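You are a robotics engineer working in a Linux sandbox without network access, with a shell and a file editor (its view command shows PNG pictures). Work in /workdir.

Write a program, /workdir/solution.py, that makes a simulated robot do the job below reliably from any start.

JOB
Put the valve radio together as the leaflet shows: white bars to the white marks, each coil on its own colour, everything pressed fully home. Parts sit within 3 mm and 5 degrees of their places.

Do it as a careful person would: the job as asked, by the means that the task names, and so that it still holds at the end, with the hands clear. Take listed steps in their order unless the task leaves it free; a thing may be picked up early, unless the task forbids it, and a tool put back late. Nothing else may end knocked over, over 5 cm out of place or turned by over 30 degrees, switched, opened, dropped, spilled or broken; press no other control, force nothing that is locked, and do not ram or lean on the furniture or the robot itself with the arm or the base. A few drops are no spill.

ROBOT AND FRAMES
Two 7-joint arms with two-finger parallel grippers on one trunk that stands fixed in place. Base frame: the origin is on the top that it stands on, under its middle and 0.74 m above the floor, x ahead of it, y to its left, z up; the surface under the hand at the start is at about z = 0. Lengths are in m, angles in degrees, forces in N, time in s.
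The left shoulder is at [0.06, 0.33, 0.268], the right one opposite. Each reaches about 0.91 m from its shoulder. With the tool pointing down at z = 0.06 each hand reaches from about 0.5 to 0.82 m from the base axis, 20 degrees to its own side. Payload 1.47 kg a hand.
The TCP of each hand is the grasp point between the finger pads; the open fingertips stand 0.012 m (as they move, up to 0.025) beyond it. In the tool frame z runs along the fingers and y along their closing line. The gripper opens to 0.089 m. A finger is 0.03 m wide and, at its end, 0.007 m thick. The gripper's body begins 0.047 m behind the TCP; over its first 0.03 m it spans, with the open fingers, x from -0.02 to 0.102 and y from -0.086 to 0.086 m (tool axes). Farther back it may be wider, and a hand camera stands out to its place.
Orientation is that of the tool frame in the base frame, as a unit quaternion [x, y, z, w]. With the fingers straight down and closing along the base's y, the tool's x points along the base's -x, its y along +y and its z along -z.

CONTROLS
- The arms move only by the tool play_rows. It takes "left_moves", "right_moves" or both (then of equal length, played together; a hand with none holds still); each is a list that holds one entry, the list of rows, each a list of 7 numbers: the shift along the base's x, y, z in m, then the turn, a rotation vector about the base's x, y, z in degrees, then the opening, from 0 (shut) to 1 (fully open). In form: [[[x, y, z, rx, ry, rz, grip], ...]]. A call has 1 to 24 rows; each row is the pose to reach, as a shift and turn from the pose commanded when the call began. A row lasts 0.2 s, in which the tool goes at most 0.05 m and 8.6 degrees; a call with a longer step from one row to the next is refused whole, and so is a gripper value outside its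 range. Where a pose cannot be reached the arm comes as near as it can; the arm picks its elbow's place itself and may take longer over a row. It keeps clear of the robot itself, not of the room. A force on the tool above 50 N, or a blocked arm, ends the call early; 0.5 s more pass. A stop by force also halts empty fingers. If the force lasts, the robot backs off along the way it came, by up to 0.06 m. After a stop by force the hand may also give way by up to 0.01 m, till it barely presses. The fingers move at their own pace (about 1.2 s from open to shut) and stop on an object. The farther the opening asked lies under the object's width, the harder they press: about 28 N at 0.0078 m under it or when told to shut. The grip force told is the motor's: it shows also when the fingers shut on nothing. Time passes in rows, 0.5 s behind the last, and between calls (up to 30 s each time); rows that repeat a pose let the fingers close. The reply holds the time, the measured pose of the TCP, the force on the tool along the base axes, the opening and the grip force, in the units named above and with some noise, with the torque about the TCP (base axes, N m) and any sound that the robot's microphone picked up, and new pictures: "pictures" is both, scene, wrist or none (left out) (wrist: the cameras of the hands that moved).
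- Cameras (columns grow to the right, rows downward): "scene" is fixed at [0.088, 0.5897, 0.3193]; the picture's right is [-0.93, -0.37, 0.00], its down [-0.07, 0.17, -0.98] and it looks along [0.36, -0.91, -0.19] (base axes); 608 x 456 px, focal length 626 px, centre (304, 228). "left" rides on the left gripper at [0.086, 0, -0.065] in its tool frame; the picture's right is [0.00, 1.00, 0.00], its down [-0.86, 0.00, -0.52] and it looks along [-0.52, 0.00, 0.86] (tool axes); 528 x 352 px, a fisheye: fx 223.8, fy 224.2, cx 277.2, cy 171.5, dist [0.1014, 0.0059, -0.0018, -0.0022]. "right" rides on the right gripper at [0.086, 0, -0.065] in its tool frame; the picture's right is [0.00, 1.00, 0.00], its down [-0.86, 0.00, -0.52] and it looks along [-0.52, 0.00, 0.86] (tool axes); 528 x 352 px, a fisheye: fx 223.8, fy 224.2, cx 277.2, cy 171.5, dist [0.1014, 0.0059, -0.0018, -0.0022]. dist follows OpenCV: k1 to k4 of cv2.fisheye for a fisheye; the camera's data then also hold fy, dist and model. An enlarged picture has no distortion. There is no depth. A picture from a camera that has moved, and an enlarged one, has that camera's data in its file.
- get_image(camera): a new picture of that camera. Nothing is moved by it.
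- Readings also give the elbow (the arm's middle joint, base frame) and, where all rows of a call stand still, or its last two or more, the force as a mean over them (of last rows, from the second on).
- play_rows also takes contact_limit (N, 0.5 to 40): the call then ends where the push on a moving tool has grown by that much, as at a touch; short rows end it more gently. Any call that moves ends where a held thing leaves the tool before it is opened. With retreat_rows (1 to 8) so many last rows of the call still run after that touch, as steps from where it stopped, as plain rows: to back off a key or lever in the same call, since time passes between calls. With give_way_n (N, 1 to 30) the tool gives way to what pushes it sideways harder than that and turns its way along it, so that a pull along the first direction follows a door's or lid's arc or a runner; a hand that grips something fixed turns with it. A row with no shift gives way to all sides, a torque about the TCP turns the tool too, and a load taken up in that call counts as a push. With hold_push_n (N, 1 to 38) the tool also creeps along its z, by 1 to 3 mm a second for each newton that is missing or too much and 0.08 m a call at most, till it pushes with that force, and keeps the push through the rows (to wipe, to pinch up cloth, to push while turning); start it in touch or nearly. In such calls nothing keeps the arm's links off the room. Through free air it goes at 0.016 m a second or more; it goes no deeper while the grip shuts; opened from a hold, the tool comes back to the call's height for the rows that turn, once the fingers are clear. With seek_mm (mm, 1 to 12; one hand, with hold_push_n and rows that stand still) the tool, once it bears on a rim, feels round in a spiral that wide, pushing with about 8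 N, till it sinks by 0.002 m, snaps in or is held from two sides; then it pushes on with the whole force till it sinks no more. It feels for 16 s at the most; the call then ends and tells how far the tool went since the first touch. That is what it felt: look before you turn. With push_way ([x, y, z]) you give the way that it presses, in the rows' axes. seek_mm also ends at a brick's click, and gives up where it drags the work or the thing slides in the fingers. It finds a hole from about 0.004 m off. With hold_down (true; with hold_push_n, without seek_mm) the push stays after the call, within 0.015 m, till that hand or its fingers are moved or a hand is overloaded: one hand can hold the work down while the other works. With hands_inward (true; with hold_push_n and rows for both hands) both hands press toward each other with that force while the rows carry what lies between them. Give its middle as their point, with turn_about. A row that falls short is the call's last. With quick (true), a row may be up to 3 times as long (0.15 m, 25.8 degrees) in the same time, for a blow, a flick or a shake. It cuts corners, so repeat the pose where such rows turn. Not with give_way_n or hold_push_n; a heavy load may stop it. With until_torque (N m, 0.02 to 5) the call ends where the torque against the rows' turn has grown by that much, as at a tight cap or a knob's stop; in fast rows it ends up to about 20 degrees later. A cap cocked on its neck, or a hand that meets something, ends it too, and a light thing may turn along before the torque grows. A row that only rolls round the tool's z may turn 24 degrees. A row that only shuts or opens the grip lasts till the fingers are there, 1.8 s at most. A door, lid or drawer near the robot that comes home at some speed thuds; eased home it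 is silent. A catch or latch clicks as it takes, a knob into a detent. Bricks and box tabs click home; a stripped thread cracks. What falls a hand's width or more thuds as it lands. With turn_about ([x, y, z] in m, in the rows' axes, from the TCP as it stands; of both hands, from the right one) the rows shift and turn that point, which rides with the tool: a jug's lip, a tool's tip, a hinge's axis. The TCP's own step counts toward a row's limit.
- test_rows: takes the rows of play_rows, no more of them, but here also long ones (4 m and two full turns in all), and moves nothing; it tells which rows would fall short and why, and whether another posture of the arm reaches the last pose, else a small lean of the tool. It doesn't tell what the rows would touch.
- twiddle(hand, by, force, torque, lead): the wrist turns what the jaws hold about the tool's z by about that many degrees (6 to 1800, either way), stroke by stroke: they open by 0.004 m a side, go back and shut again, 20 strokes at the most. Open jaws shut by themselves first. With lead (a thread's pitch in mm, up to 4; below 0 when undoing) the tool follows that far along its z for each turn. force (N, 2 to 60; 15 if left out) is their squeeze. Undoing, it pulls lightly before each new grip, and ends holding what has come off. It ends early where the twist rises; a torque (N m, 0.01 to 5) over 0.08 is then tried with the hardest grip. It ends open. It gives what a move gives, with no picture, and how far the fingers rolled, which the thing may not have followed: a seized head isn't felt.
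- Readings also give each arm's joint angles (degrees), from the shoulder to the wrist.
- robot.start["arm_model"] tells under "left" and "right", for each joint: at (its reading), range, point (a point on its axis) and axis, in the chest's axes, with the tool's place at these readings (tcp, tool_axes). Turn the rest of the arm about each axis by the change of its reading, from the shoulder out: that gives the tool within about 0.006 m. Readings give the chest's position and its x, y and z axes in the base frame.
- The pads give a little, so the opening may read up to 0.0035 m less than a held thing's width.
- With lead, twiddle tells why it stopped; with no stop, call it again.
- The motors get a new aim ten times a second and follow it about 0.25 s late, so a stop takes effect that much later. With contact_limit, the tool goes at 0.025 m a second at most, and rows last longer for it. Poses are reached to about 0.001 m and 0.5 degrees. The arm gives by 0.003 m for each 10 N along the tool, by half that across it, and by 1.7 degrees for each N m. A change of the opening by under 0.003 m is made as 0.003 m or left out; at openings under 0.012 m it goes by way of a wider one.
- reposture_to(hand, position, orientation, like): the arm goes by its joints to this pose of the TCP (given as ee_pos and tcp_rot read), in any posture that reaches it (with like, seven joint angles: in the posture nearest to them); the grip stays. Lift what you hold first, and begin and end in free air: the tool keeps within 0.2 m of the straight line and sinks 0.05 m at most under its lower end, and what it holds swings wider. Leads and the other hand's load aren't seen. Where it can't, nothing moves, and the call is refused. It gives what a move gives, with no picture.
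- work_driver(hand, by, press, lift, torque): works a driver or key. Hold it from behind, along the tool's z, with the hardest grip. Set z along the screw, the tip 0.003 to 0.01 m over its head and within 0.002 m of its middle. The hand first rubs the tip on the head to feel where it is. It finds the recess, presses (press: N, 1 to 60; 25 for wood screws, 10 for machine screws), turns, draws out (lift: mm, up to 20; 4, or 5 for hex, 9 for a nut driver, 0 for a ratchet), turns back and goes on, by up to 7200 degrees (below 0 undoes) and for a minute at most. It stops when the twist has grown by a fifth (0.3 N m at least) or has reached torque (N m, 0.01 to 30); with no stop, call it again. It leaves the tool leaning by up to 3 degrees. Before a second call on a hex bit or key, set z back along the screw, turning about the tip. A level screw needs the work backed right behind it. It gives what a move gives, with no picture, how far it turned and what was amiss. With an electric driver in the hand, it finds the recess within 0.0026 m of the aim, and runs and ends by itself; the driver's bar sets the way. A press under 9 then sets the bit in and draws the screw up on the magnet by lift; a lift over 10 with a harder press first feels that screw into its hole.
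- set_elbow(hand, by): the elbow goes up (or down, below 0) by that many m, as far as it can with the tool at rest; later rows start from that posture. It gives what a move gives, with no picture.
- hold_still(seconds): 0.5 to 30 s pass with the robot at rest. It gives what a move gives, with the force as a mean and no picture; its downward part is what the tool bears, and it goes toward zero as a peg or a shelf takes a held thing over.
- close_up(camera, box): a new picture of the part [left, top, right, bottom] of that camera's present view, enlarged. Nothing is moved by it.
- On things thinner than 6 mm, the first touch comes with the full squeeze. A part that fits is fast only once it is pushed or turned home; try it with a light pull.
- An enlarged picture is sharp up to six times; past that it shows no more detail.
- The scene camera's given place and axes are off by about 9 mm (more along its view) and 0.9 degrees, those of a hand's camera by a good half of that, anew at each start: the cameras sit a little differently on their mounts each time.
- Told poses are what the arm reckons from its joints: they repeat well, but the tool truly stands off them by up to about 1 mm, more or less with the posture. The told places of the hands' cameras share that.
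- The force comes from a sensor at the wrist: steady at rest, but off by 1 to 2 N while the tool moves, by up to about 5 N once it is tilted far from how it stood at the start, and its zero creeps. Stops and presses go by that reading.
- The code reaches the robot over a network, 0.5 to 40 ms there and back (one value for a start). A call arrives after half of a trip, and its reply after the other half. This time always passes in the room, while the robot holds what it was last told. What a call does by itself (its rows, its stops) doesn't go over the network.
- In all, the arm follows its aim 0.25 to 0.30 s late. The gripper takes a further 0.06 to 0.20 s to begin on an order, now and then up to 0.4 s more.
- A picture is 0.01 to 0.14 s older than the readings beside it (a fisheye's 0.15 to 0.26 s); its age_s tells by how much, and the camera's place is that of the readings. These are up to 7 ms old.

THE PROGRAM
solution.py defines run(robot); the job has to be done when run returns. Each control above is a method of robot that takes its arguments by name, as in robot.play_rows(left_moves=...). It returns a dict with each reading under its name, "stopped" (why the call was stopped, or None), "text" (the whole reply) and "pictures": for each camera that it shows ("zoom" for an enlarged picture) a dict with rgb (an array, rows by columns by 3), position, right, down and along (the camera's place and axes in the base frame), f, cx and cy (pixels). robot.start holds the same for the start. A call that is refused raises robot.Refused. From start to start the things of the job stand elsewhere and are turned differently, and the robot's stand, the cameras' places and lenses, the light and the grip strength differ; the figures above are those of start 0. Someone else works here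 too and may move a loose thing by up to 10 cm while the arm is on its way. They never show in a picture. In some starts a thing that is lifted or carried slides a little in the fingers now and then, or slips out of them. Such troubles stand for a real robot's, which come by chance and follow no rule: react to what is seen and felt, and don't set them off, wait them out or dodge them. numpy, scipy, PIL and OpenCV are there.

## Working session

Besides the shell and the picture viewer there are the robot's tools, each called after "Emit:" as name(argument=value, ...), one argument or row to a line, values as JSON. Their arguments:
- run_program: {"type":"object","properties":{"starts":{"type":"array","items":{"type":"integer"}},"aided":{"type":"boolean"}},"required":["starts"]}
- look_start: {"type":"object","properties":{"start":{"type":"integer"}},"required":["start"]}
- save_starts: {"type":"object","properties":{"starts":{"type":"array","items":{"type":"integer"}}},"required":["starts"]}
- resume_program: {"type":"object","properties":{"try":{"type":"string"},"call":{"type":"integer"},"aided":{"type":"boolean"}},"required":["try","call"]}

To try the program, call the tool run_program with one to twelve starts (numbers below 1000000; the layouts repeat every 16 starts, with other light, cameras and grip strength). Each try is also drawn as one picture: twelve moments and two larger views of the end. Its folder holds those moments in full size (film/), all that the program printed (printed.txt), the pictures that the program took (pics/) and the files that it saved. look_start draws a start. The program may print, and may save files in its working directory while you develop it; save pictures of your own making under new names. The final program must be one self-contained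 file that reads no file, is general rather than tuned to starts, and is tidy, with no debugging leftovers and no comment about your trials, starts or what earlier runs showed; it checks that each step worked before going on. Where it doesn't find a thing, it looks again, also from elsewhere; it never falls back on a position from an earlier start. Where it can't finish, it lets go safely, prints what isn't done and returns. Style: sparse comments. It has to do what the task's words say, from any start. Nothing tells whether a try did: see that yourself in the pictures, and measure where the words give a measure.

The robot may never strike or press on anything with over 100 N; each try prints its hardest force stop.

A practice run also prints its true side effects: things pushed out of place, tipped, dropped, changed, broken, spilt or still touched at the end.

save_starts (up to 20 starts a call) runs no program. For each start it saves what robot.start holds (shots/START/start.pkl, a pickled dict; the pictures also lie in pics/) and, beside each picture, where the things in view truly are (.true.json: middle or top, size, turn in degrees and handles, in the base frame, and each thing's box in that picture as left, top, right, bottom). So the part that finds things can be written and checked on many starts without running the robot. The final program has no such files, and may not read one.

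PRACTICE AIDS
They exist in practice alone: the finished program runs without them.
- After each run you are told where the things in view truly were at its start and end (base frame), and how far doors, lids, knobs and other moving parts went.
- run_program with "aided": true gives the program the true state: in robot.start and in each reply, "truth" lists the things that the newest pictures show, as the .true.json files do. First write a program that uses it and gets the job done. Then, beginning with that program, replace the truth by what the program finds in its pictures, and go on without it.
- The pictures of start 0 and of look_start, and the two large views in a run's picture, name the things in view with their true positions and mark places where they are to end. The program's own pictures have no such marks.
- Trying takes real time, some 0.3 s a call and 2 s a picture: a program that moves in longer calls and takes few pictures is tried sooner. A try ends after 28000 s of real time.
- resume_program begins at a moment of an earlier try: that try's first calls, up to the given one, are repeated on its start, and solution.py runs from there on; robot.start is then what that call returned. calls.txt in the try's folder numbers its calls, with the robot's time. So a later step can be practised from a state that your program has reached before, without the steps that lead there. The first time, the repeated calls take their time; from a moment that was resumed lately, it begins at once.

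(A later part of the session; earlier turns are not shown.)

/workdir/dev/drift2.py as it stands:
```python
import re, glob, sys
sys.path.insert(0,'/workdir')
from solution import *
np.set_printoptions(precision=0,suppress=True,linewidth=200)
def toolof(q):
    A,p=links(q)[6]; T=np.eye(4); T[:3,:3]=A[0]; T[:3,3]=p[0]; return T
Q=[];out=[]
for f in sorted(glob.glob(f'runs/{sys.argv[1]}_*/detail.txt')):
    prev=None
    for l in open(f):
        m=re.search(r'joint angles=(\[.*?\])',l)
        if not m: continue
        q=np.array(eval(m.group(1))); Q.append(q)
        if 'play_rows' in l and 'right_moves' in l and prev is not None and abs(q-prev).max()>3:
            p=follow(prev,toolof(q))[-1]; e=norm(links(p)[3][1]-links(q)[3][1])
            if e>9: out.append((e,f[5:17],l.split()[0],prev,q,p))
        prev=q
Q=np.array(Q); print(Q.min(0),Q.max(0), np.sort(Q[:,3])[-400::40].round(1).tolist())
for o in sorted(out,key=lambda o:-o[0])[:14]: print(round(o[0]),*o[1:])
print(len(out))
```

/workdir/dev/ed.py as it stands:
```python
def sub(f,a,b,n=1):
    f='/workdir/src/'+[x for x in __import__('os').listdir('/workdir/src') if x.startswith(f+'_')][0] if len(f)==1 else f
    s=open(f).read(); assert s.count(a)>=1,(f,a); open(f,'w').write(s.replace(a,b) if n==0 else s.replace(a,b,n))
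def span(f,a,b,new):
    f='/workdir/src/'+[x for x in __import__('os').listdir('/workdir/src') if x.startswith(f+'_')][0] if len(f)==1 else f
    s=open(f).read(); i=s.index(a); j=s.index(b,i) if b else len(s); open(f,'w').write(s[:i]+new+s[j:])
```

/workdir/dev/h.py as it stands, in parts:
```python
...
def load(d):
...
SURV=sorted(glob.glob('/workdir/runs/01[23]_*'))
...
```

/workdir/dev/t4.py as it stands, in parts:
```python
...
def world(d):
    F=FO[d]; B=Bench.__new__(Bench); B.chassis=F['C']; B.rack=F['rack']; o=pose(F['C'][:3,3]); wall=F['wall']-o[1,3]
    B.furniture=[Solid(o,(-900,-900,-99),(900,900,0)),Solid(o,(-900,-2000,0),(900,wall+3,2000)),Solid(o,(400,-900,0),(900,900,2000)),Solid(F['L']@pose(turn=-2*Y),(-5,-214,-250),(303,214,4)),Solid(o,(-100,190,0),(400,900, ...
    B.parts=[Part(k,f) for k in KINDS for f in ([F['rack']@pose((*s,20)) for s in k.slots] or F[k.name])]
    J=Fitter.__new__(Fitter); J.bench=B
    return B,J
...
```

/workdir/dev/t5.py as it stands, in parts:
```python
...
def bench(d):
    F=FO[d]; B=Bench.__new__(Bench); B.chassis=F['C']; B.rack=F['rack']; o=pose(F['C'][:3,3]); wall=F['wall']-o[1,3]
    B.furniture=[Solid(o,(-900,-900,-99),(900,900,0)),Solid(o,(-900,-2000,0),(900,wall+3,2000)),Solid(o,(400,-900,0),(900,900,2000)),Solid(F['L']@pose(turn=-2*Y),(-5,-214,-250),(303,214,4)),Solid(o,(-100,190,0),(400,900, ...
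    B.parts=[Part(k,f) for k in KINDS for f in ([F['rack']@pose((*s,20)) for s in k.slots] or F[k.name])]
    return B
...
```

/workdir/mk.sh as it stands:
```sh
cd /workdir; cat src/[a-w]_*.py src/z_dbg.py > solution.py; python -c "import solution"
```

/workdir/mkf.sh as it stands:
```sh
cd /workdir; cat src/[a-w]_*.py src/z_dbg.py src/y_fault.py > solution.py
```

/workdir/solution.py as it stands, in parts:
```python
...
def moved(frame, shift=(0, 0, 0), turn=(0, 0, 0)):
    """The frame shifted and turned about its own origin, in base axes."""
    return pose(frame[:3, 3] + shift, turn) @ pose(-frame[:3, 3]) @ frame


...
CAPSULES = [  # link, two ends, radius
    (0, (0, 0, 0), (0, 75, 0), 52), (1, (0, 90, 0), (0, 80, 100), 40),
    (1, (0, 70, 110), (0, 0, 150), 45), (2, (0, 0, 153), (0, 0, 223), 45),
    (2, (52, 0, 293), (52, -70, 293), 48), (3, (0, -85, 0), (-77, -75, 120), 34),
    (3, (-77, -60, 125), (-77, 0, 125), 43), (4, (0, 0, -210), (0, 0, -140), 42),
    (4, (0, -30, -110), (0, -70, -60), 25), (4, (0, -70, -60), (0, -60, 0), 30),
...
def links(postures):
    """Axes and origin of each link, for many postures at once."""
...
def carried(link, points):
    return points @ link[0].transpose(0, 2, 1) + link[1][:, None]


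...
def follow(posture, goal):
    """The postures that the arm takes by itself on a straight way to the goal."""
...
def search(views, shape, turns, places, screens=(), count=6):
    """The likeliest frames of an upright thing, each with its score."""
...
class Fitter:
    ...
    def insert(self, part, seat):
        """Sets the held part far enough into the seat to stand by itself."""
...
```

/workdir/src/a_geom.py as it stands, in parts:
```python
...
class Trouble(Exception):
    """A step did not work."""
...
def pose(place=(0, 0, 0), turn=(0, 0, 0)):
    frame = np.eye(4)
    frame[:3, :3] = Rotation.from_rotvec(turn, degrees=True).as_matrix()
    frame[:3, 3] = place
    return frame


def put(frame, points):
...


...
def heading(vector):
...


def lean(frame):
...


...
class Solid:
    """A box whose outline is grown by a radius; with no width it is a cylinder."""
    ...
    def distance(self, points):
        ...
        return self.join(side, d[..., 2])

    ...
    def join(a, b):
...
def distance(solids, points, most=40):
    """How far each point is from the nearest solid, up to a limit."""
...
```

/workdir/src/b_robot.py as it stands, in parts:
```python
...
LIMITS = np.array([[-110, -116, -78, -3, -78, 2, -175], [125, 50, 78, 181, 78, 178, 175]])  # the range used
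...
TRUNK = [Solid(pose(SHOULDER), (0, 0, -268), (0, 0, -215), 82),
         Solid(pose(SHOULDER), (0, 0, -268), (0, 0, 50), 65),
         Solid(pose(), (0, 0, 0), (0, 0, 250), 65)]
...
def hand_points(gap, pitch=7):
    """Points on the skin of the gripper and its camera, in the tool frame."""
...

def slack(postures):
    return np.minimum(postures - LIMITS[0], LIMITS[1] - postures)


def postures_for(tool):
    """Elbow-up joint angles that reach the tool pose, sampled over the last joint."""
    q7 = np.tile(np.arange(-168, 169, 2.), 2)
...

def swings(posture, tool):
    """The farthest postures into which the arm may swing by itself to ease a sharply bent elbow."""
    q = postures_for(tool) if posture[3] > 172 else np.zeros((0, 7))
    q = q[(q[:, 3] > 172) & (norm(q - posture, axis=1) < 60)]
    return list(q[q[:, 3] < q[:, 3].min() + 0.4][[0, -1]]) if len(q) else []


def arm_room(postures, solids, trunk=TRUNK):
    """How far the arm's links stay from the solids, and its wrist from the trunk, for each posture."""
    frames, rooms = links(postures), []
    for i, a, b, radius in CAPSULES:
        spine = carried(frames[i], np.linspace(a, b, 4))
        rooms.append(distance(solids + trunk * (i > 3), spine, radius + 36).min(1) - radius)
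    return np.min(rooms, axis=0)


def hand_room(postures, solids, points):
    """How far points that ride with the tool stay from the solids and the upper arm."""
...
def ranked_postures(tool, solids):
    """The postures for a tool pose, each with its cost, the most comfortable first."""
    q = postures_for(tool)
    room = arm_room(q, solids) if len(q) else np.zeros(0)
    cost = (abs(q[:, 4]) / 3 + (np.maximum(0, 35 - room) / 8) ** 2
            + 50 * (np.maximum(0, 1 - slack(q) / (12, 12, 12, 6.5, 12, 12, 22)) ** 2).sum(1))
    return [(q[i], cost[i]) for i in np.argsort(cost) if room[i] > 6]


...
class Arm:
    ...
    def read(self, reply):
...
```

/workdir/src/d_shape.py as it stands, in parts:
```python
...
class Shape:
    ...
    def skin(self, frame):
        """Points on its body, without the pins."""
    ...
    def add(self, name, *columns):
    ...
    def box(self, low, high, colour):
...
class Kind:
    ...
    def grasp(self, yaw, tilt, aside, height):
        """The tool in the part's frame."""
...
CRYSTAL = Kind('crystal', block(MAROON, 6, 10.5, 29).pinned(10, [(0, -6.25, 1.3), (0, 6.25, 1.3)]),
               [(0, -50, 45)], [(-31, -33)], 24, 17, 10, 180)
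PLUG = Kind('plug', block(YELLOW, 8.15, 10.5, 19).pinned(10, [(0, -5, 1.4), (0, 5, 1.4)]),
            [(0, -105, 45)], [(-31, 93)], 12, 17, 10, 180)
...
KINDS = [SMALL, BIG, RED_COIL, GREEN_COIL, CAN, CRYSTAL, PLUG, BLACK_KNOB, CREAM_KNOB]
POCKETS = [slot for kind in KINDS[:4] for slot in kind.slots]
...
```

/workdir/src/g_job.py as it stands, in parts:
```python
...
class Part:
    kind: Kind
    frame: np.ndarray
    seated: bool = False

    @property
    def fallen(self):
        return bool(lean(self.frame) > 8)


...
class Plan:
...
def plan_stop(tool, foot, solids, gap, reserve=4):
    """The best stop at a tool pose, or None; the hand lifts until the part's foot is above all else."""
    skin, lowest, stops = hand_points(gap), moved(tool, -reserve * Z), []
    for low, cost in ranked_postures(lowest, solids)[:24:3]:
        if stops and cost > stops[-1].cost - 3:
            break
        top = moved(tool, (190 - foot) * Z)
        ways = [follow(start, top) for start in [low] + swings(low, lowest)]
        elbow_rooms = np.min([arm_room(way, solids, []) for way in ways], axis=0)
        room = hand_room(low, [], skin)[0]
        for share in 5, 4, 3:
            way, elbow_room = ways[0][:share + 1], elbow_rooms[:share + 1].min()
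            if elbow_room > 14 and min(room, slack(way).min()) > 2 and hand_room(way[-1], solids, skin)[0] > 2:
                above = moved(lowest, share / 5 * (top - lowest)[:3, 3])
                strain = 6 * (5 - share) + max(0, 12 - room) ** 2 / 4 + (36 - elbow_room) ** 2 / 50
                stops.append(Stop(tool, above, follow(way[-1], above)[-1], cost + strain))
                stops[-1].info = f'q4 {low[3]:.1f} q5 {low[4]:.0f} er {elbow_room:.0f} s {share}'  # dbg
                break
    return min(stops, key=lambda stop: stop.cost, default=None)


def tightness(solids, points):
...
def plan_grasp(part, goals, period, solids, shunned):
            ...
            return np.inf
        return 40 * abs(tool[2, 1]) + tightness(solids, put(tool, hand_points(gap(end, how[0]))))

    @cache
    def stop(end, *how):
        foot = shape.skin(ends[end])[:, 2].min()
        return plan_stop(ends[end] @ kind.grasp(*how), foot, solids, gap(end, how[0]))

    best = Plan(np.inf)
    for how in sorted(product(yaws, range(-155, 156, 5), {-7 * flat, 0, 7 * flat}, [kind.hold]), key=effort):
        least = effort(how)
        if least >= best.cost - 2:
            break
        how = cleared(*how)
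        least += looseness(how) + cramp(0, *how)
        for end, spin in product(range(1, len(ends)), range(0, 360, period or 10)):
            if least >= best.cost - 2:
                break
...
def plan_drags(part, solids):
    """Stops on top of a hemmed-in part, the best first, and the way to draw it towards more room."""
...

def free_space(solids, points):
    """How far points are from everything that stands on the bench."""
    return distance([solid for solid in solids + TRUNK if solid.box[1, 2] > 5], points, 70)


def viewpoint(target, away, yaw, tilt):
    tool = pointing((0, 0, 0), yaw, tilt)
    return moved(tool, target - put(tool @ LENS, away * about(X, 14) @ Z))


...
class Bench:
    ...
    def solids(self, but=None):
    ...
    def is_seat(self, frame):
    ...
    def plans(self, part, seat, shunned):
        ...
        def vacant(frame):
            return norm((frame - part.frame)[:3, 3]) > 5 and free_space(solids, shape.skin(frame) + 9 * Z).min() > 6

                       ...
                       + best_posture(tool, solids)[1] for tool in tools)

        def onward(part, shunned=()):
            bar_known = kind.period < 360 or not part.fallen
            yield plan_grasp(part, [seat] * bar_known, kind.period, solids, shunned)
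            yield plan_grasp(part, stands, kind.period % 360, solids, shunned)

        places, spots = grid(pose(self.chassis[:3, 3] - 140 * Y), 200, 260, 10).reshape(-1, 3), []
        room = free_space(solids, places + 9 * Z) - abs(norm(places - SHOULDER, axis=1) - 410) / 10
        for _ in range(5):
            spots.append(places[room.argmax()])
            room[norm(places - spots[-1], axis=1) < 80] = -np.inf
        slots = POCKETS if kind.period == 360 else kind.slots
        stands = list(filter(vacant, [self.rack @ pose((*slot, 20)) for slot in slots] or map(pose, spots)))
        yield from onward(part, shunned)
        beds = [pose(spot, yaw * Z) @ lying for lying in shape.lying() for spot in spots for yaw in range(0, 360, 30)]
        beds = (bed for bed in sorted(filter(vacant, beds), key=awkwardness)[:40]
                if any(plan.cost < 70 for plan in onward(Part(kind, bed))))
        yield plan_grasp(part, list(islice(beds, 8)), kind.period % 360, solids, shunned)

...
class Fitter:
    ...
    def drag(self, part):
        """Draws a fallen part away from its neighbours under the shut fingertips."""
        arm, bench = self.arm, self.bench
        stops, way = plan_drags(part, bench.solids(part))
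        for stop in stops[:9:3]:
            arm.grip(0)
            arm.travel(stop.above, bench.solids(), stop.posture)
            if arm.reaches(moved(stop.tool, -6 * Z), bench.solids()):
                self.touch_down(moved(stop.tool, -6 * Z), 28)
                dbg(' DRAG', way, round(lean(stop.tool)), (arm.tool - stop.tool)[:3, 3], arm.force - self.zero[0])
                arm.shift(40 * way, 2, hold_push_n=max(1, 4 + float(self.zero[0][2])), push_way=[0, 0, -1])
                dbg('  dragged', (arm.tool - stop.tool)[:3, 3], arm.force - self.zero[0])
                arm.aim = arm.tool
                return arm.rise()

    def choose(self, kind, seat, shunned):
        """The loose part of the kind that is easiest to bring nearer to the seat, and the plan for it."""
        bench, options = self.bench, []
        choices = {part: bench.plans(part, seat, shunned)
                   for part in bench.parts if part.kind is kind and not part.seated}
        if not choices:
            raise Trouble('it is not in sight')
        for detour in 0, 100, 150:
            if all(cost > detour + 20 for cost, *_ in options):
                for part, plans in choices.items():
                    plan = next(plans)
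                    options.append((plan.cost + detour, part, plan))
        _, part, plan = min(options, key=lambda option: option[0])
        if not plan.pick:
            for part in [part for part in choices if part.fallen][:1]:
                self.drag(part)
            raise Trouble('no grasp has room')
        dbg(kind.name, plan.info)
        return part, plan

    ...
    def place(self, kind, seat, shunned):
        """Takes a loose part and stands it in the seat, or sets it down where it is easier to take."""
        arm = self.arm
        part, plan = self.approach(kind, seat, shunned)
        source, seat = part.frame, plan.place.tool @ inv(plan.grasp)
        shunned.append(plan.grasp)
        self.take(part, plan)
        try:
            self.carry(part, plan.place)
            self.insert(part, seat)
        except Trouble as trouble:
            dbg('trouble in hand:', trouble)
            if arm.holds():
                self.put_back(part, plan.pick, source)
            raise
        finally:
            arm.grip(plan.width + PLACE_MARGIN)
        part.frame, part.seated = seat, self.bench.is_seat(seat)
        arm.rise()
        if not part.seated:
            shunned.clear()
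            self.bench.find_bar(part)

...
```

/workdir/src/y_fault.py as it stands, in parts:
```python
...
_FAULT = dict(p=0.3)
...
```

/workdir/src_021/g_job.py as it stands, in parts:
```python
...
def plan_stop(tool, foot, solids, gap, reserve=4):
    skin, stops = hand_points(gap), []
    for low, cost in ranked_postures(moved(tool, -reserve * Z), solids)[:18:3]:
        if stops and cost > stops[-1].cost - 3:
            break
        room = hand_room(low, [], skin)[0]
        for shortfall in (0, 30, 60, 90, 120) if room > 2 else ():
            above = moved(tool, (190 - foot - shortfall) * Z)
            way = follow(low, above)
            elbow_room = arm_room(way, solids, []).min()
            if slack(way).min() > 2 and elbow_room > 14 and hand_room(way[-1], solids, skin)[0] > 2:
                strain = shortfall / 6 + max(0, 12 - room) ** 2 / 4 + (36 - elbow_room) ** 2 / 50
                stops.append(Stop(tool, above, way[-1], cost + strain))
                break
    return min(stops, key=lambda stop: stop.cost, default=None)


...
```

```bash
cd /workdir && python dev/drift3.py; python dev/drift2.py '02?'; python -c "
import pickle;s=pickle.load(open('shots/0/start.pkl','rb'));print(s['arm_model']['right'])"
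```

```text
2885
[[ 169.   173.2  173.4   -0.9  -24.9    4.2  -63.3   18.    35.   142. ]
 [ 154.5  173.1  172.9   -1.8   11.9    2.9 -131.1   18.    37.   236. ]
 [ 169.1  173.1  173.3   -0.9  -24.     4.3  -62.3   19.    51.   179. ]
 [ 169.1  173.2  173.4   -0.9  -24.4    4.3  -63.1   20.    67.   180. ]
 [ 175.1  175.2  174.5    2.   -32.3    1.2    0.2   20.    69.   678. ]
 [ 174.5  173.9  174.2    3.3    9.2    1.9    1.7   20.    69.   680. ]
 [ 174.2  170.   170.2    2.2    8.8    2.3   31.9   20.    69.   681. ]
 [ 172.5  174.4  172.8    2.8  -57.4    3.6  -44.1   22.  1024.  2130. ]
 [ 171.9  172.5  172.4    0.9  -12.     2.1  -19.    22.  1024.  2181. ]
 [ 170.4  174.3  174.3    0.4  -10.9    1.9  -47.9   22.  1024.  2227. ]
 [ 174.3  175.8  173.8    3.5  -57.6    3.6  -43.3   22.  1024.  2230. ]
 [ 165.4  173.   172.9    0.8  -15.3    1.9  -79.2   22.  1024.  3797. ]
 [ 172.9  175.   174.1    3.   -28.5    1.9  -60.3   22.  1024.  3800. ]
 [ 174.1  173.6  173.3    4.1   -7.5    2.2  -30.1   22.  1024.  3803. ]
 [ 165.4  172.3  172.2    0.8  -11.2    1.8  -70.8   22.  1024.  3812. ]
 [ 173.9  177.5  176.1    3.3  -44.1    2.9  -83.2   22.  1024.  3818. ]
 [ 172.8  172.7  172.8   -0.2  -57.9    2.3    1.5   23.    69.   940. ]
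 [ 170.1  169.1  169.3    2.5    9.2    1.7    4.7   23.    69.   943. ]]
170 257 103 1 [0.4 1.4]
171 259 118 0 [0.4 1.2]
172 274 147 3 [0.4 1.4]
173 324 155 7 [0.3 1. ]
174 479 158 3 [0.4 0.7]
175 367 91 2 [0.4 1.6]
176 256 63 0 [0.4 2.2]
177 159 36 1 [0.6 3.6]
178 53 12 0 [0.3 1.9]
179 5 0 0 [2. 2.]
180 10 5 0 [6.9 6.9]
[-113.  -99. -110.   54.  -58.  -46. -167.] [159.  40. 100. 180.  62. 119. 166.] [175.0, 175.2, 175.4, 175.5, 175.7, 175.9, 176.2, 176.5, 176.9, 177.6]
222 021_start100 303 [ -24.   17.   72.  127.    5.   52. -106.] [ -37.   -8.   77.  116.   28.   76. -120.] [ 224.   44. -196.  181.   75.   47. -166.]
113 022_start102 2284 [ 14. -61.  32. 164.  -2.  69.  45.] [ 36. -53.  12. 163. -21.  73.  64.] [ 13. -61.  32. 164.  -2.  69.  45.]
103 023_start69/ 940 [  14.  -55.   36.  173.   20.   38. -152.] [  34.  -48.    8.  173.  -18.   37. -127.] [  13.  -55.   36.  173.   20.   38. -152.]
87 022_start102 2230 [ 14. -43.  41. 174.  -5.  46.  62.] [ 31. -24.  14. 174. -40.  41.  89.] [  5. -32.  50. 176. -10.  34.  70.]
85 022_start102 2130 [  10.  -42.   40.  172.   -1.   48. -126.] [ 29. -23.  13. 173. -34.  41. -99.] [   2.  -31.   49.  174.   -5.   35. -118.]
81 022_start102 3818 [ 13. -57.  45. 174.  -6.  63. 107.] [ 15. -28.  37. 176. -33.  47. 139.] [  0. -39.  62. 178.  -8.  42. 122.]
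72 021_start100 88 [-41. -71.  29. 157.  18.  85. 159.] [-48. -79.  46. 148.  36.  96. 162.] [-38. -69.  43. 149.  29.  89. 172.]
61 021_start100 543 [-53.  -4.  85. 139.  17.  59.  22.] [-64.  -7.  96. 139.  20.  58.  19.] [-51.   6.  84. 140.   7.  56.  30.]
57 022_start102 3800 [ 12. -52.  47. 173.  -9.  62. 111.] [ 12. -30.  44. 174. -26.  51. 134.] [  1. -39.  60. 175. -11.  48. 123.]
56 020_start67/ 180 [-50. -56.  48. 169.   7.  82. 123.] [-45. -35.  45. 173.  -1.  66. 140.] [-54. -43.  59. 173.  11.  67. 130.]
55 020_start69/ 678 [  25.  -52.   22.  175.   -0.   34. -137.] [  36.  -50.    6.  174.  -22.   36. -123.] [  25.  -52.   22.  175.   -1.   34. -137.]
39 022_start102 3797 [  6. -66.  44. 165.  -6.  74.  94.] [ 12. -52.  47. 173.  -9.  62. 111.] [  6. -57.  55. 173.  -0.  61. 104.]
32 021_start100 614 [ 64.  -2. -85. 150. -18.  37. 135.] [ 41. -33. -51. 135. -32.  77. 146.] [ 48. -38. -55. 135. -37.  81. 151.]
29 022_start102 3812 [  7. -66.  44. 165.  -6.  74.  94.] [ 11. -54.  48. 172.  -7.  63. 108.] [  7. -58.  53. 172.  -1.  63. 103.]
28
{'at': [-62.38, -25.51, 32.61, 115.79, 13.48, 86.19, 146.73], 'range': [[-175.0, 175.0], [-116.0, 118.0], [-175.0, 175.0], [-3.0, 181.0], [-175.0, 175.0], [-95.0, 178.0], [-175.0, 175.0]], 'point': [[0.06, -0.33, 0.0], [0.06, -0.33, 0.0], [0.0015, -0.2182, 0.2645], [0.0451, -0.2404, 0.2835], [0.3448, -0.4156, 0.3361], [0.3448, -0.4156, 0.3361], [0.4084, -0.4573, 0.2392]], 'axis': [[0.0, 0.0, 1.0], [0.8861, 0.4636, 0.0], [-0.1997, 0.3817, 0.9025], [0.5209, 0.8215, -0.2321], [0.8342, -0.5476, -0.0659], [0.5488, 0.836, 0.0004], [0.0006, 0.0001, -1.0]], 'slides': [False, False, False, False, False, False, False], 'tcp': [0.4085, -0.4573, 0.0894], 'tool_axes': [[-1.0, 0.0002, -0.0006], [0.0002, 1.0, 0.0001], [0.0006, 0.0001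, -1.0]]}
```

```bash
cd /workdir && cat > dev/drift4.py <<'E'
import re, glob, sys, pickle
sys.path.insert(0,'/workdir')
from solution import *
np.set_printoptions(precision=0,suppress=True,linewidth=200)
def toolof(q):
    A,p=links(q)[6]; T=np.eye(4); T[:3,:3]=A[0]; T[:3,3]=p[0]; return T
R=[]
for f in sorted(glob.glob('runs/01[89]_*/detail.txt')+glob.glob('runs/02*/detail.txt')):
    prev=None
    for l in open(f):
        m=re.search(r'joint angles=(\[.*?\]) ([\d.]+)',l)
        if not m: continue
        q=np.array(eval(m[1]))
        if 'play_rows' in l and 'right_moves' in l and prev is not None and max(q[3],prev[3])>160:
            row=np.array(eval(re.search(r"right_moves': \((\[.*?\])",l)[1]))
            g=moved(toolof(prev),row[:3]*1000,row[3:6])
            p=follow(prev,g)[-1]; e=norm(links(follow(prev,toolof(q))[-1])[3][1]-links(q)[3][1])
            R.append((e,f[5:18].strip('/d'),l.split()[0],prev,p,q))
        prev=q
pickle.dump(R,open('dev/drift.pkl','wb'))
E
python dev/drift4.py; cat > dev/drift5.py <<'E'
import sys,pickle
sys.path.insert(0,'/workdir')
from solution import *
np.set_printoptions(precision=0,suppress=True,linewidth=200)
R=pickle.load(open('dev/drift.pkl','rb'))
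P=np.array([r[4] for r in R]); E=np.array([r[0] for r in R]); F=links(P)
def gap(A,B):
    a=carried(F[A[0]],np.linspace(A[1],A[2],6)); b=carried(F[B[0]],np.linspace(B[1],B[2],6))
    return norm(a[:,:,None]-b[:,None],axis=-1).min((1,2))-A[3]-B[3]
G=np.array([[gap(A,B) for B in CAPSULES[6:]] for A in CAPSULES[:3]])
g=G.min((0,1))
print(len(R))
for i in np.argsort(g)[:45]:
    print(round(g[i]),np.unravel_index(G[...,i].argmin(),G.shape[:2])[0],np.unravel_index(G[...,i].argmin(),G.shape[:2])[1]+6,'e',round(E[i]),R[i][1],R[i][2],R[i][4],R[i][5] if E[i]>6 else '')
print()
for i in np.flatnonzero((E>8)&(g>np.sort(g)[44])): print(round(g[i]),'e',round(E[i]),R[i][1],R[i][2],R[i][4],R[i][5])
E
python dev/drift5.py
```

```text
7244
-13 1 7 e 113 022_start1024 2284 [-13. -28.  70. 178.  -7.  21.  72.] [ 36. -53.  12. 163. -21.  73.  64.]
-4 1 7 e 81 022_start1024 3818 [  0. -39.  62. 177.  -8.  42. 122.] [ 15. -28.  37. 176. -33.  47. 139.]
6 2 7 e 57 022_start1024 3800 [  1. -39.  60. 175. -11.  48. 123.] [ 12. -30.  44. 174. -26.  51. 134.]
11 2 7 e 58 018_start35 142 [-55. -43.  60. 173.  11.  66. 130.] [-45. -35.  45. 173.  -1.  65. 140.]
11 2 7 e 56 020_start67 180 [-54. -43.  59. 173.  11.  67. 130.] [-45. -35.  45. 173.  -1.  66. 140.]
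12 2 7 e 103 023_start69 940 [  11.  -38.   45.  178.   23.   16. -148.] [  34.  -48.    8.  173.  -18.   37. -127.]
12 2 7 e 56 019_start51 179 [-54. -43.  59. 173.  11.  67. 130.] [-45. -35.  45. 173.  -1.  66. 140.]
14 2 7 e 87 022_start1024 2230 [  5. -33.  50. 176. -10.  34.  70.] [ 31. -24.  14. 174. -40.  41.  89.]
17 2 7 e 39 022_start1024 3797 [  6. -57.  55. 173.  -0.  61. 104.] [ 12. -52.  47. 173.  -9.  62. 111.]
17 2 7 e 20 022_start1024 2181 [  -3.  -32.   56.  172.   -1.   37. -120.] [   1.  -29.   50.  172.   -9.   38. -115.]
19 2 7 e 12 022_start1024 3803 [  2. -22.  50. 174. -36.  45. 144.] [  6. -20.  46. 173. -39.  46. 146.]
19 2 7 e 85 022_start1024 2130 [   3.  -32.   49.  174.   -5.   35. -118.] [ 29. -23.  13. 173. -34.  41. -99.]
21 2 7 e 29 022_start1024 3812 [  7. -58.  53. 172.  -1.  63. 103.] [ 11. -54.  48. 172.  -7.  63. 108.]
21 2 7 e 5 022_start1024 2177 [   1.  -37.   53.  172.    2.   42. -125.] 
22 2 7 e 55 020_start69 678 [  17.  -37.   33.  180.   -3.   13. -129.] [  36.  -50.    6.  174.  -22.   36. -123.]
22 2 7 e 1 023_start83 182 [-54. -32.  57. 170.   0.  67. 141.] 
22 2 7 e 21 022_start1024 2227 [ 10. -45.  46. 174.   1.  46.  57.] [ 14. -43.  41. 174.  -5.  46.  62.]
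23 2 7 e 0 022_start1024 2179 [   2.  -36.   52.  172.    1.   43. -123.] 
23 2 7 e 0 022_start1024 2178 [   2.  -36.   52.  172.    1.   43. -123.] 
23 2 7 e 0 023_start83 183 [-54. -32.  57. 170.   0.  67. 142.] 
24 2 7 e 0 022_start1024 2182 [   1.  -29.   50.  172.   -9.   38. -115.] 
24 2 7 e 0 022_start1024 2184 [   1.  -29.   50.  172.   -9.   38. -115.] 
25 2 7 e 0 022_start1024 3816 [ 13. -57.  45. 174.  -6.  63. 107.] 
26 2 7 e 0 022_start1024 3804 [  6. -20.  46. 173. -39.  46. 146.] 
26 2 7 e 8 018_start37 239 [-29. -47.  38. 177.  16.  68. 142.] [-27. -46.  36. 177.  14.  68. 143.]
26 2 7 e 0 022_start1024 3820 [ 10. -23.  40. 176. -39.  44. 145.] 
26 2 7 e 0 018_start35 143 [-45. -35.  45. 173.  -1.  65. 140.] 
26 2 7 e 0 022_start1024 3821 [ 10. -23.  40. 176. -38.  44. 144.] 
26 2 7 e 0 022_start1024 3823 [ 10. -23.  40. 176. -38.  44. 144.] 
26 2 7 e 0 019_start53 684 [  13.  -30.   32.  179.   -6.    9. -130.] 
26 2 7 e 0 020_start67 181 [-45. -35.  45. 173.  -1.  66. 140.] 
27 2 7 e 0 019_start51 180 [-45. -35.  45. 173.  -1.  66. 140.] 
28 2 7 e 4 019_start53 687 [  15.  -31.   31.  179.   -6.   10. -130.] 
28 2 7 e 0 018_start37 240 [-27. -46.  36. 177.  14.  68. 143.] 
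28 2 7 e 0 019_start53 686 [  15.  -31.   31.  179.   -6.   11. -130.] 
28 2 7 e 0 019_start53 692 [  15.  -31.   30.  179.  -10.   10. -127.] 
28 2 7 e 0 019_start53 691 [  15.  -31.   30.  179.  -10.   10. -127.] 
28 2 7 e 0 019_start53 685 [  15.  -31.   31.  179.   -6.   10. -131.] 
29 2 7 e 0 022_start1024 3806 [ 13. -28.  41. 174. -31.  50. 137.] 
29 2 7 e 0 019_start53 690 [  15.  -31.   30.  179.  -10.   10. -127.] 
29 2 7 e 0 019_start53 689 [  15.  -31.   30.  179.  -10.   10. -127.] 
29 2 7 e 2 023_start69 408 [-58. -38.  40. 174.  -1.  45. -69.] 
29 2 7 e 0 019_start53 695 [  16.  -31.   29.  179.  -10.   10. -128.] 
30 2 7 e 0 019_start53 688 [  15.  -31.   29.  179.  -10.   10. -128.] 
30 1 7 e 0 022_start1026 3791 [-14. -26.  68. 165.   3.  52. 136.] 

48 e 31 018_start37 236 [-22. -52.  27. 173.   8.  78. 144.] [-28. -55.  34. 173.  13.  79. 139.]
87 e 9 020_start68 154 [-59. -54.  -6. 160.   5.  56. 149.] [-57. -54.  -8. 160.   3.  56. 151.]
62 e 17 020_start69 680 [  38.  -53.    5.  172.  -20.   42. -125.] [  33.  -51.   11.  174.  -16.   37. -127.]
72 e 18 020_start69 681 [  35.  -56.    9.  167.  -14.   50. -131.] [  30.  -55.   14.  170.   -9.   45. -133.]
88 e 12 022_start1024 2234 [ 41. -50.   9. 160. -24.  77.  65.] [ 38. -49.  12. 164. -23.  72.  66.]
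69 e 12 022_start1026 4100 [-17. -32.  47. 158.  58.  12. -33.] [-21. -32.  52. 155.  62.  11. -35.]
76 e 19 023_start69 943 [  36.  -53.    6.  166.  -15.   50. -131.] [  31.  -52.   12.  169.  -11.   44. -133.]
```

```bash
cd /workdir && cat > /tmp/a.py <<'E'
exec(open('dev/drift5.py').read().split("G=np")[0])
for k in 2,2.2,2.5,3:
    s=P[:,2]+k*(P[:,3]-175)
    o=np.argsort(-s)[:40]
    print(k,' '.join(f"{s[i]:.0f}:{E[i]:.0f}" for i in o))
for q4 in 160,165,170,172,174,176,178,180:
    P=np.array([[0,0,q3,q4,0,0,0] for q3 in range(-80,81,10)]); F=links(P)
    print(q4,np.min([gap(A,CAPSULES[7]) for A in CAPSULES[1:3]],0))
E
python /tmp/a.py
```

```text
2 75:113 67:81 59:57 56:58 56:56 55:56 52:103 52:87 51:20 51:39 48:12 48:1 48:0 47:85 47:29 47:5 47:0 47:0 47:0 46:0 46:0 45:21 44:0 44:0 44:0 44:0 44:0 44:1 44:0 43:55 43:0 43:0 42:0 42:0 42:0 42:0 42:0 41:0 41:0 41:0
2.2 75:113 67:81 59:57 56:58 55:56 55:56 53:103 52:87 51:20 50:39 48:12 47:85 47:1 47:29 47:5 46:0 46:0 45:0 45:0 45:21 44:0 44:0 44:55 44:0 44:0 42:0 42:0 42:0 42:0 42:0 42:0 41:0 41:0 41:1 41:0 41:8 41:0 41:0 41:0 41:0
2.5 76:113 68:81 59:57 55:58 55:56 54:56 54:103 52:87 50:20 50:39 47:12 47:85 46:29 46:55 46:5 45:1 45:0 44:21 44:0 44:0 43:0 43:0 42:0 42:0 42:0 42:8 42:0 41:0 41:0 41:0 41:0 41:0 41:0 41:0 41:4 40:0 40:0 40:0 40:0 40:0
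3 77:113 69:81 59:57 55:103 54:58 54:56 53:56 52:87 49:39 49:20 48:55 47:85 47:12 44:29 44:5 44:21 44:0 43:1 43:0 43:0 42:4 42:0 42:8 42:0 42:0 42:0 42:0 42:0 42:0 42:0 42:0 42:0 42:0 42:0 41:0 41:0 41:0 41:0 41:0 40:0
160 [89. 89. 89. 89. 89. 89. 89. 89. 89. 89. 87. 81. 70. 59. 50. 43. 38.]
165 [78. 78. 78. 78. 78. 78. 78. 78. 78. 78. 75. 67. 56. 45. 35. 27. 21.]
170 [67. 67. 67. 67. 67. 67. 67. 67. 67. 67. 62. 53. 41. 30. 20. 11.  4.]
172 [62. 62. 62. 62. 62. 62. 62. 62. 62. 62. 57. 48. 36. 25. 14.  5. -2.]
174 [58. 58. 58. 58. 58. 58. 58. 58. 58. 57. 52. 42. 30. 19.  8. -2. -9.]
176 [ 53.  53.  53.  53.  53.  53.  53.  53.  53.  52.  46.  37.  25.  13.   2.  -8. -16.]
178 [ 48.  48.  48.  48.  48.  48.  48.  48.  48.  47.  41.  31.  19.   7.  -3. -14. -22.]
180 [ 43.  43.  43.  43.  43.  43.  43.  43.  43.  41.  35.  26.  14.   2.  -9. -21. -30.]
```

```bash
cd /workdir && python - <<'E'
exec(open('dev/ed.py').read())
sub('b','''def slack(postures):
    return np.minimum(postures - LIMITS[0], LIMITS[1] - postures)
''','''def slack(postures):
    """How far each joint is from its limits; a folded forearm has to pass the upper arm's bulge."""
    left = np.minimum(postures - LIMITS[0], LIMITS[1] - postures)
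    left[:, 2] = np.minimum(left[:, 2], 44 - postures[:, 2] + 2.5 * (175 - postures[:, 3]))
    return left
''')
span('b','def swings(','def arm_room(','')
sub('b',"cost = (abs(q[:, 4]) / 3 + ","cost = (abs(q[:, 2]) / 12 + abs(q[:, 4]) / 4 + ")
span('g',"        top = moved(tool, (190 - foot) * Z)\n","            if elbow_room > 14",'''        whole, room = follow(low, top), hand_room(low, [], skin)[0]
        elbow_rooms = arm_room(whole, solids, [])
        for share in 5, 4, 3:
            way, elbow_room = whole[:share + 1], elbow_rooms[:share + 1].min()
''')
sub('g',"    skin, lowest, stops = hand_points(gap), moved(tool, -reserve * Z), []\n","    skin, stops = hand_points(gap), []\n    lowest, top = moved(tool, -reserve * Z), moved(tool, (190 - foot) * Z)\n")
sub('g',"f'q4 {low[3]:.1f} q5","f'q3 {low[2]:.0f} q4 {low[3]:.1f} q5")
E
sh mk.sh; time python dev/t4.py; python - <<'E'
import pickle,cv2,numpy as np
S=pickle.load(open('/workdir/runs/023_start70/S.pkl','rb'))
P=[k for k in S if k['tag']=='pic' and 357<k['call']<381]
print([k['call'] for k in P])
ims=[cv2.imdecode(np.frombuffer(k['pic']['rgb'],np.uint8),1)[...,::-1] for k in P]
ims=[cv2.resize(i,(600,600)) for i in (ims[2],ims[-2])]
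cv2.imwrite('/workdir/v/a.png',np.hstack(ims))
E
```

```text
17 13s 
19 19s small valve [0.0, 45.0, 0.0, 49.0] goal 1 [ 328. -244.   45.] pitch 0 0 cost 35 loose 0 tight 0 0 stops 6 8 (q3 45 q4 170.2 q5 -9 er 36 s 5) (q3 61 q4 125.2 q5 -10 er 36 s 5)
16 10s 
20 9s 
21 15s plug [-180.0, -25.0, -0.0, 17.6] goal 1 [ 323. -170.   46.] pitch 0 0 cost 115 loose 0 tight 0 0 stops 30 73 (q3 -1 q4 177.9 q5 -1 er 36 s 5) (q3 32 q4 177.6 q5 -20 er 16 s 3)
22 9s 
23 9s 
24 10s 
25 10s 
26 10s 
27 21s small valve [90.0, -15.0, 0.0, 49.0] goal 1 [ 328. -244.   45.] pitch 0 90 cost 61 loose 0 tight 17 0 stops 27 3 (q3 -68 q4 176.6 q5 -56 er 34 s 5) (q3 -30 q4 167.3 q5 -0 er 36 s 5)
29 11s 
30 20s small valve [90.0, -15.0, 0.0, 49.0] goal 1 [ 328. -243.   45.] pitch 0 90 cost 58 loose 0 tight 17 0 stops 23 3 (q3 -67 q4 176.0 q5 -57 er 34 s 5) (q3 -31 q4 167.3 q5 -0 er 36 s 5)
31 10s 
[363, 366, 369, 372, 375, 378]
real	1m31.612s
user	2m53.056s
sys	0m0.182s
```

View /workdir/v/a.png

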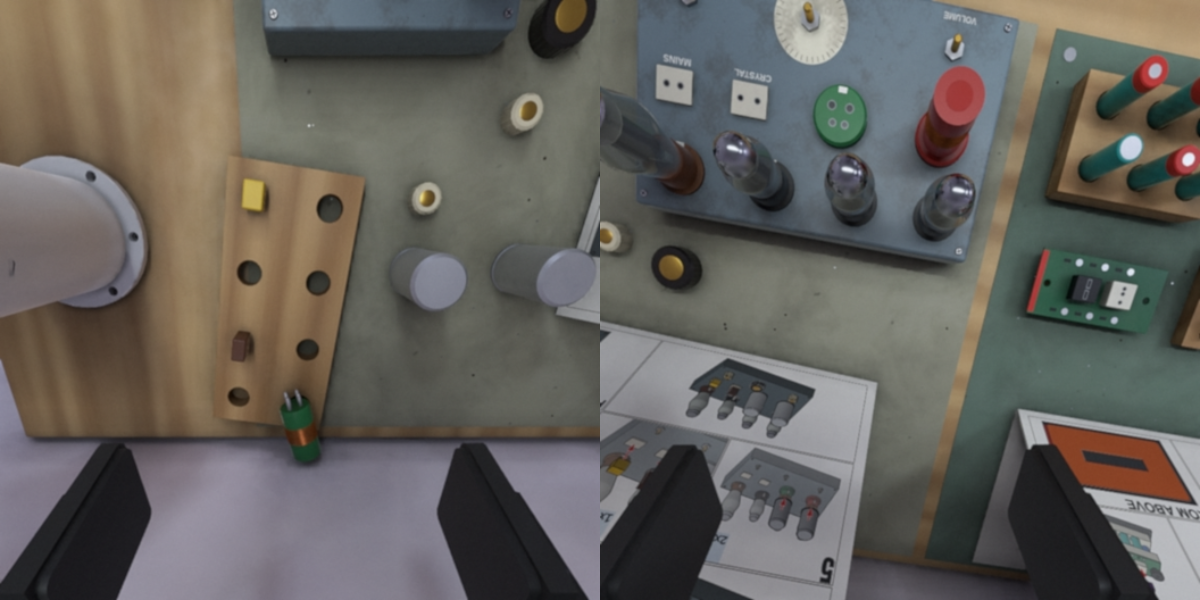

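```bash
cd /workdir && python - <<'E'
import pickle,cv2,numpy as np
S=pickle.load(open('/workdir/runs/023_start69/S.pkl','rb'))
P=[k for k in S if k['tag']=='pic' and 643<k['call']<660]
print([(k['call'],k['pic']['f']) for k in P])
ims=[cv2.imdecode(np.frombuffer(k['pic']['rgb'],np.uint8),1)[...,::-1] for k in P]
print(ims[2].shape)
i=ims[2]; h=i.shape[0]
cv2.imwrite('/workdir/v/a.png',cv2.resize(i[h//5:h*4//5,h//6:h*2//3],None,fx=1400/h,fy=1400/h,interpolation=cv2.INTER_CUBIC))
E
```

```text
[(649, 310.2), (652, 310.0), (655, 310.2)]
(528, 528, 3)
```

View /workdir/v/a.png

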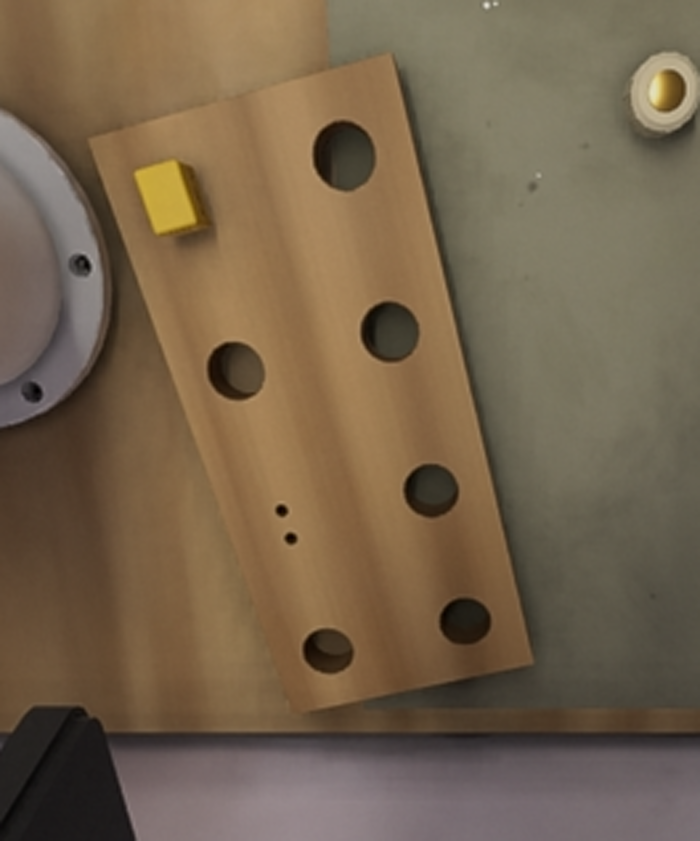

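```bash
cd /workdir && cat > /tmp/a.py <<'E'
exec(open('dev/t4.py').read().split("def one")[0])
d=[d for d in SURV if d.endswith('21')][0]
B,J=world(d)
for k in KINDS[:6]:
    for s in k.seats:
        p=[p for p in B.parts if p.kind is k and not p.seated][0]; p.frame,p.seated=B.chassis@pose(s),True
p=[p for p in B.parts if p.kind is PLUG][0]; S=B.solids(p); seat=B.chassis@pose(PLUG.seats[0])
print(p.frame[:3,3],heading(p.frame[:,0]))
for nm,F in ('pick',p.frame),('place',seat):
  for yaw in -180,-90,0,90:
    for tilt in range(-50,51,5):
        best=None
        for a in -7,0,7:
            T=F@PLUG.grasp(yaw,tilt,a,12+abs(tilt)*.22); g=(21 if yaw%180==0 else 16.3)+(12 if nm=='pick' else 7)
            st=plan_stop(T,F[2,3],S,g); t=tightness(S,put(T,hand_points(g)))
            if st and st.cost+t<90 and (not best or st.cost+t<best[0]): best=st.cost+t,a,t,st
        if best and (nm=='pick' or abs(tilt)>=15 and tilt%10==5 or abs(tilt)==20): print(nm,yaw,tilt,best[1],f'tight {best[2]:.0f} cost {best[3].cost:.0f}',best[3].info)
E
python /tmp/a.py
```

```text
[ 160.22 -308.72   20.55] 13.238284693323786
pick -180 -50 -7 tight 0 cost 0 q3 4 q4 156.0 q5 -1 er 36 s 5
pick -180 -45 -7 tight 0 cost 0 q3 -4 q4 160.0 q5 -1 er 36 s 5
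pick -180 -40 -7 tight 0 cost 0 q3 -2 q4 164.0 q5 -1 er 36 s 5
pick -180 -35 -7 tight 0 cost 0 q3 -1 q4 168.1 q5 -1 er 36 s 5
pick -180 -30 -7 tight 0 cost 1 q3 -1 q4 172.3 q5 -1 er 36 s 5
pick -180 -25 -7 tight 0 cost 6 q3 -1 q4 176.6 q5 -1 er 36 s 5
pick 0 35 7 tight 0 cost 27 q3 52 q4 167.6 q5 18 er 36 s 5
pick 0 40 7 tight 0 cost 27 q3 62 q4 163.6 q5 15 er 36 s 5
pick 0 45 0 tight 0 cost 70 q3 74 q4 161.1 q5 12 er 36 s 5
place -180 15 7 tight 2 cost 2 q3 24 q4 173.0 q5 -0 er 36 s 5
place -180 20 0 tight 0 cost 6 q3 32 q4 175.2 q5 -2 er 36 s 5
place -180 25 0 tight 0 cost 74 q3 32 q4 177.6 q5 -20 er 16 s 3
place -90 25 7 tight 19 cost 12 q3 -9 q4 167.0 q5 45 er 36 s 5
place -90 35 7 tight 0 cost 15 q3 -3 q4 165.9 q5 61 er 36 s 5
place -90 45 7 tight 0 cost 19 q3 -26 q4 164.8 q5 65 er 32 s 5
place 0 -25 0 tight 0 cost 74 q3 32 q4 177.6 q5 -20 er 16 s 3
place 0 -20 0 tight 0 cost 6 q3 32 q4 175.2 q5 -2 er 36 s 5
place 0 -15 -7 tight 0 cost 2 q3 24 q4 173.0 q5 -0 er 36 s 5
place 90 -45 -7 tight 0 cost 19 q3 -26 q4 164.8 q5 65 er 32 s 5
place 90 -35 -7 tight 0 cost 15 q3 -3 q4 165.9 q5 61 er 36 s 5
place 90 -25 -7 tight 5 cost 12 q3 -9 q4 167.0 q5 45 er 36 s 5
```

```bash
cd /workdir && python - <<'E'
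exec(open('dev/ed.py').read())
sub('g',"    seated: bool = False\n","    seated: bool = False\n    handled: bool = False\n")
sub('g',"        slots = POCKETS if kind.period == 360 else kind.slots\n","        slots = {*kind.slots, *POCKETS} if kind.slots and kind is not CRYSTAL else kind.slots\n")
sub('g',"        for detour in 0, 100, 150:\n","        for detour in 0, 100 if any(part.handled for part in choices) else 25, 150:\n")
sub('g',"        part.frame, part.seated = seat, self.bench.is_seat(seat)\n","        part.frame, part.seated, part.handled = seat, self.bench.is_seat(seat), True\n")
sub('g',"    best = Plan(np.inf)\n    for how in sorted(product(yaws, range(-155, 156, 5), {-7 * flat, 0, 7 * flat}, [kind.hold]), key=effort):",
 "    best, height = Plan(np.inf), shape.height / 2 if pitch > 8 else kind.hold\n    for how in sorted(product(yaws, range(-155, 156, 5), {-7 * flat, 0, 7 * flat}, [height]), key=effort):")
span('g',"def free_space(","def viewpoint(",'''def free_space(solids, points):
    """How far points are from everything that reaches up to them."""
    level = points[:, 2].min() + 6
    return distance([solid for solid in solids + TRUNK if solid.box[1, 2] > level], points, 70)


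''')
sub('g',"free_space(solids, shape.skin(frame) + 9 * Z).min() > 6","free_space(solids, shape.skin(frame)).min() > 6")
sub('g',"room = free_space(solids, places + 9 * Z) - ","room = free_space(solids, places) - ")
sub('g',"for part in [part for part in choices if part.fallen][:1]:","for part in [part for part in choices if part.fallen or not kind.slots][:1]:")
sub('g','"""Draws a fallen part away','"""Draws a part away')
open('src/y_fault.py','a').write('''_choose = Fitter.choose
def _dragging_choose(self, kind, seat, shunned):
    key = ('drag', kind.name)
    for p in self.bench.parts:
        if p.kind is kind and p.fallen and _FAULT.get('drag') and key not in self.tried:
            self.tried.add(key); self.drag(p); raise Trouble('test drag')
    return _choose(self, kind, seat, shunned)
Fitter.choose = _dragging_choose
''')
E
sh mk.sh; cat > dev/t14.py <<'E'
exec(open('dev/t4.py').read().split("def one")[0])
# replan the state of a logged search: run index
d,i=sys.argv[1],int(sys.argv[2]); K=pickle.load(open(f'runs/{d}/S.pkl','rb'))
k=[k for k in K if k['tag']=='search'][i]; c=[c for c in K if c['tag']=='close' and c['call']>=k['call']][0]
N={k.name:k for k in KINDS}; B=Bench.__new__(Bench); B.chassis,B.rack=k['chassis'],k['rack']; B.furniture=[]
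for v in k['furniture']: s=Solid.__new__(Solid); s.__dict__=v; B.furniture.append(s)
B.parts=[Part(N[n],f,s) for n,f,s in k['parts']]; kind=N[k['kind']]; p=Part(kind,c['frame']); B.parts.append(p)
J=Fitter.__new__(Fitter); J.bench=B; J.drag=lambda p:None
S,w=plan_drags(p,B.solids(p)); print('drag',w,[(round(180-lean(s.tool)),round(s.cost)) for s in S[:5]])
for _ in range(4):
    _,pl=J.choose(kind,B.chassis@pose(kind.seats[-1]),[]); p.frame=pl.place.tool@inv(pl.grasp); p.handled=True
    if B.is_seat(p.frame): break
E
time python dev/t14.py 023_start70 0 2>&1 | cut -c1-220; python dev/t4.py | grep -v '^.. [0-9]*s $' | cut -c1-220
```

```text
drag [-0.08  1.    0.  ] [(20, 18), (20, 18), (20, 18), (20, 19), (20, 19)]
green coil plan [-10.0, -105.0, -7.7, 28.2] goal 8 [109.  59.  15.] pitch 90 -10 cost 47 loose 1 tight 15 7 stops 7 9 (q3 39 q4 172.5 q5 -14 er 34 s 5) (q3 5 q4 132.3 q5 -15 er 36 s 5)
green coil plan [0.0, -45.0, -8.1, 46.0] goal 3 [ 288. -308.   20.] pitch 0 -170 cost 36 loose 0 tight 0 0 stops 16 1 (q3 53 q4 145.4 q5 48 er 36 s 5) (q3 5 q4 134.4 q5 1 er 36 s 5)
green coil plan [10.0, 0.0, 0.0, 46.0] goal 1 [323. -47.  50.] pitch 0 10 cost 4 loose 0 tight 0 0 stops 1 1 (q3 -1 q4 175.5 q5 -0 er 36 s 5) (q3 11 q4 144.2 q5 1 er 36 s 5)
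19 20s small valve [0.0, 45.0, 0.0, 49.0] goal 1 [ 328. -244.   45.] pitch 0 0 cost 35 loose 0 tight 0 0 stops 6 8 (q3 45 q4 170.2 q5 -9 er 36 s 5) (q3 61 q4 125.2 q5 -10 er 36 s 5)
27 24s small valve [90.0, -15.0, 0.0, 49.0] goal 1 [ 328. -244.   45.] pitch 0 90 cost 61 loose 0 tight 17 0 stops 27 3 (q3 -68 q4 176.6 q5 -56 er 34 s 5) (q3 -30 q4 167.3 q5 -0 er 36 s 5)
30 24s small valve [90.0, -15.0, 0.0, 49.0] goal 1 [ 328. -243.   45.] pitch 0 90 cost 58 loose 0 tight 17 0 stops 23 3 (q3 -67 q4 176.0 q5 -57 er 34 s 5) (q3 -31 q4 167.3 q5 -0 er 36 s 5)
real	0m16.190s
user	0m16.195s
sys	0m0.141s
```

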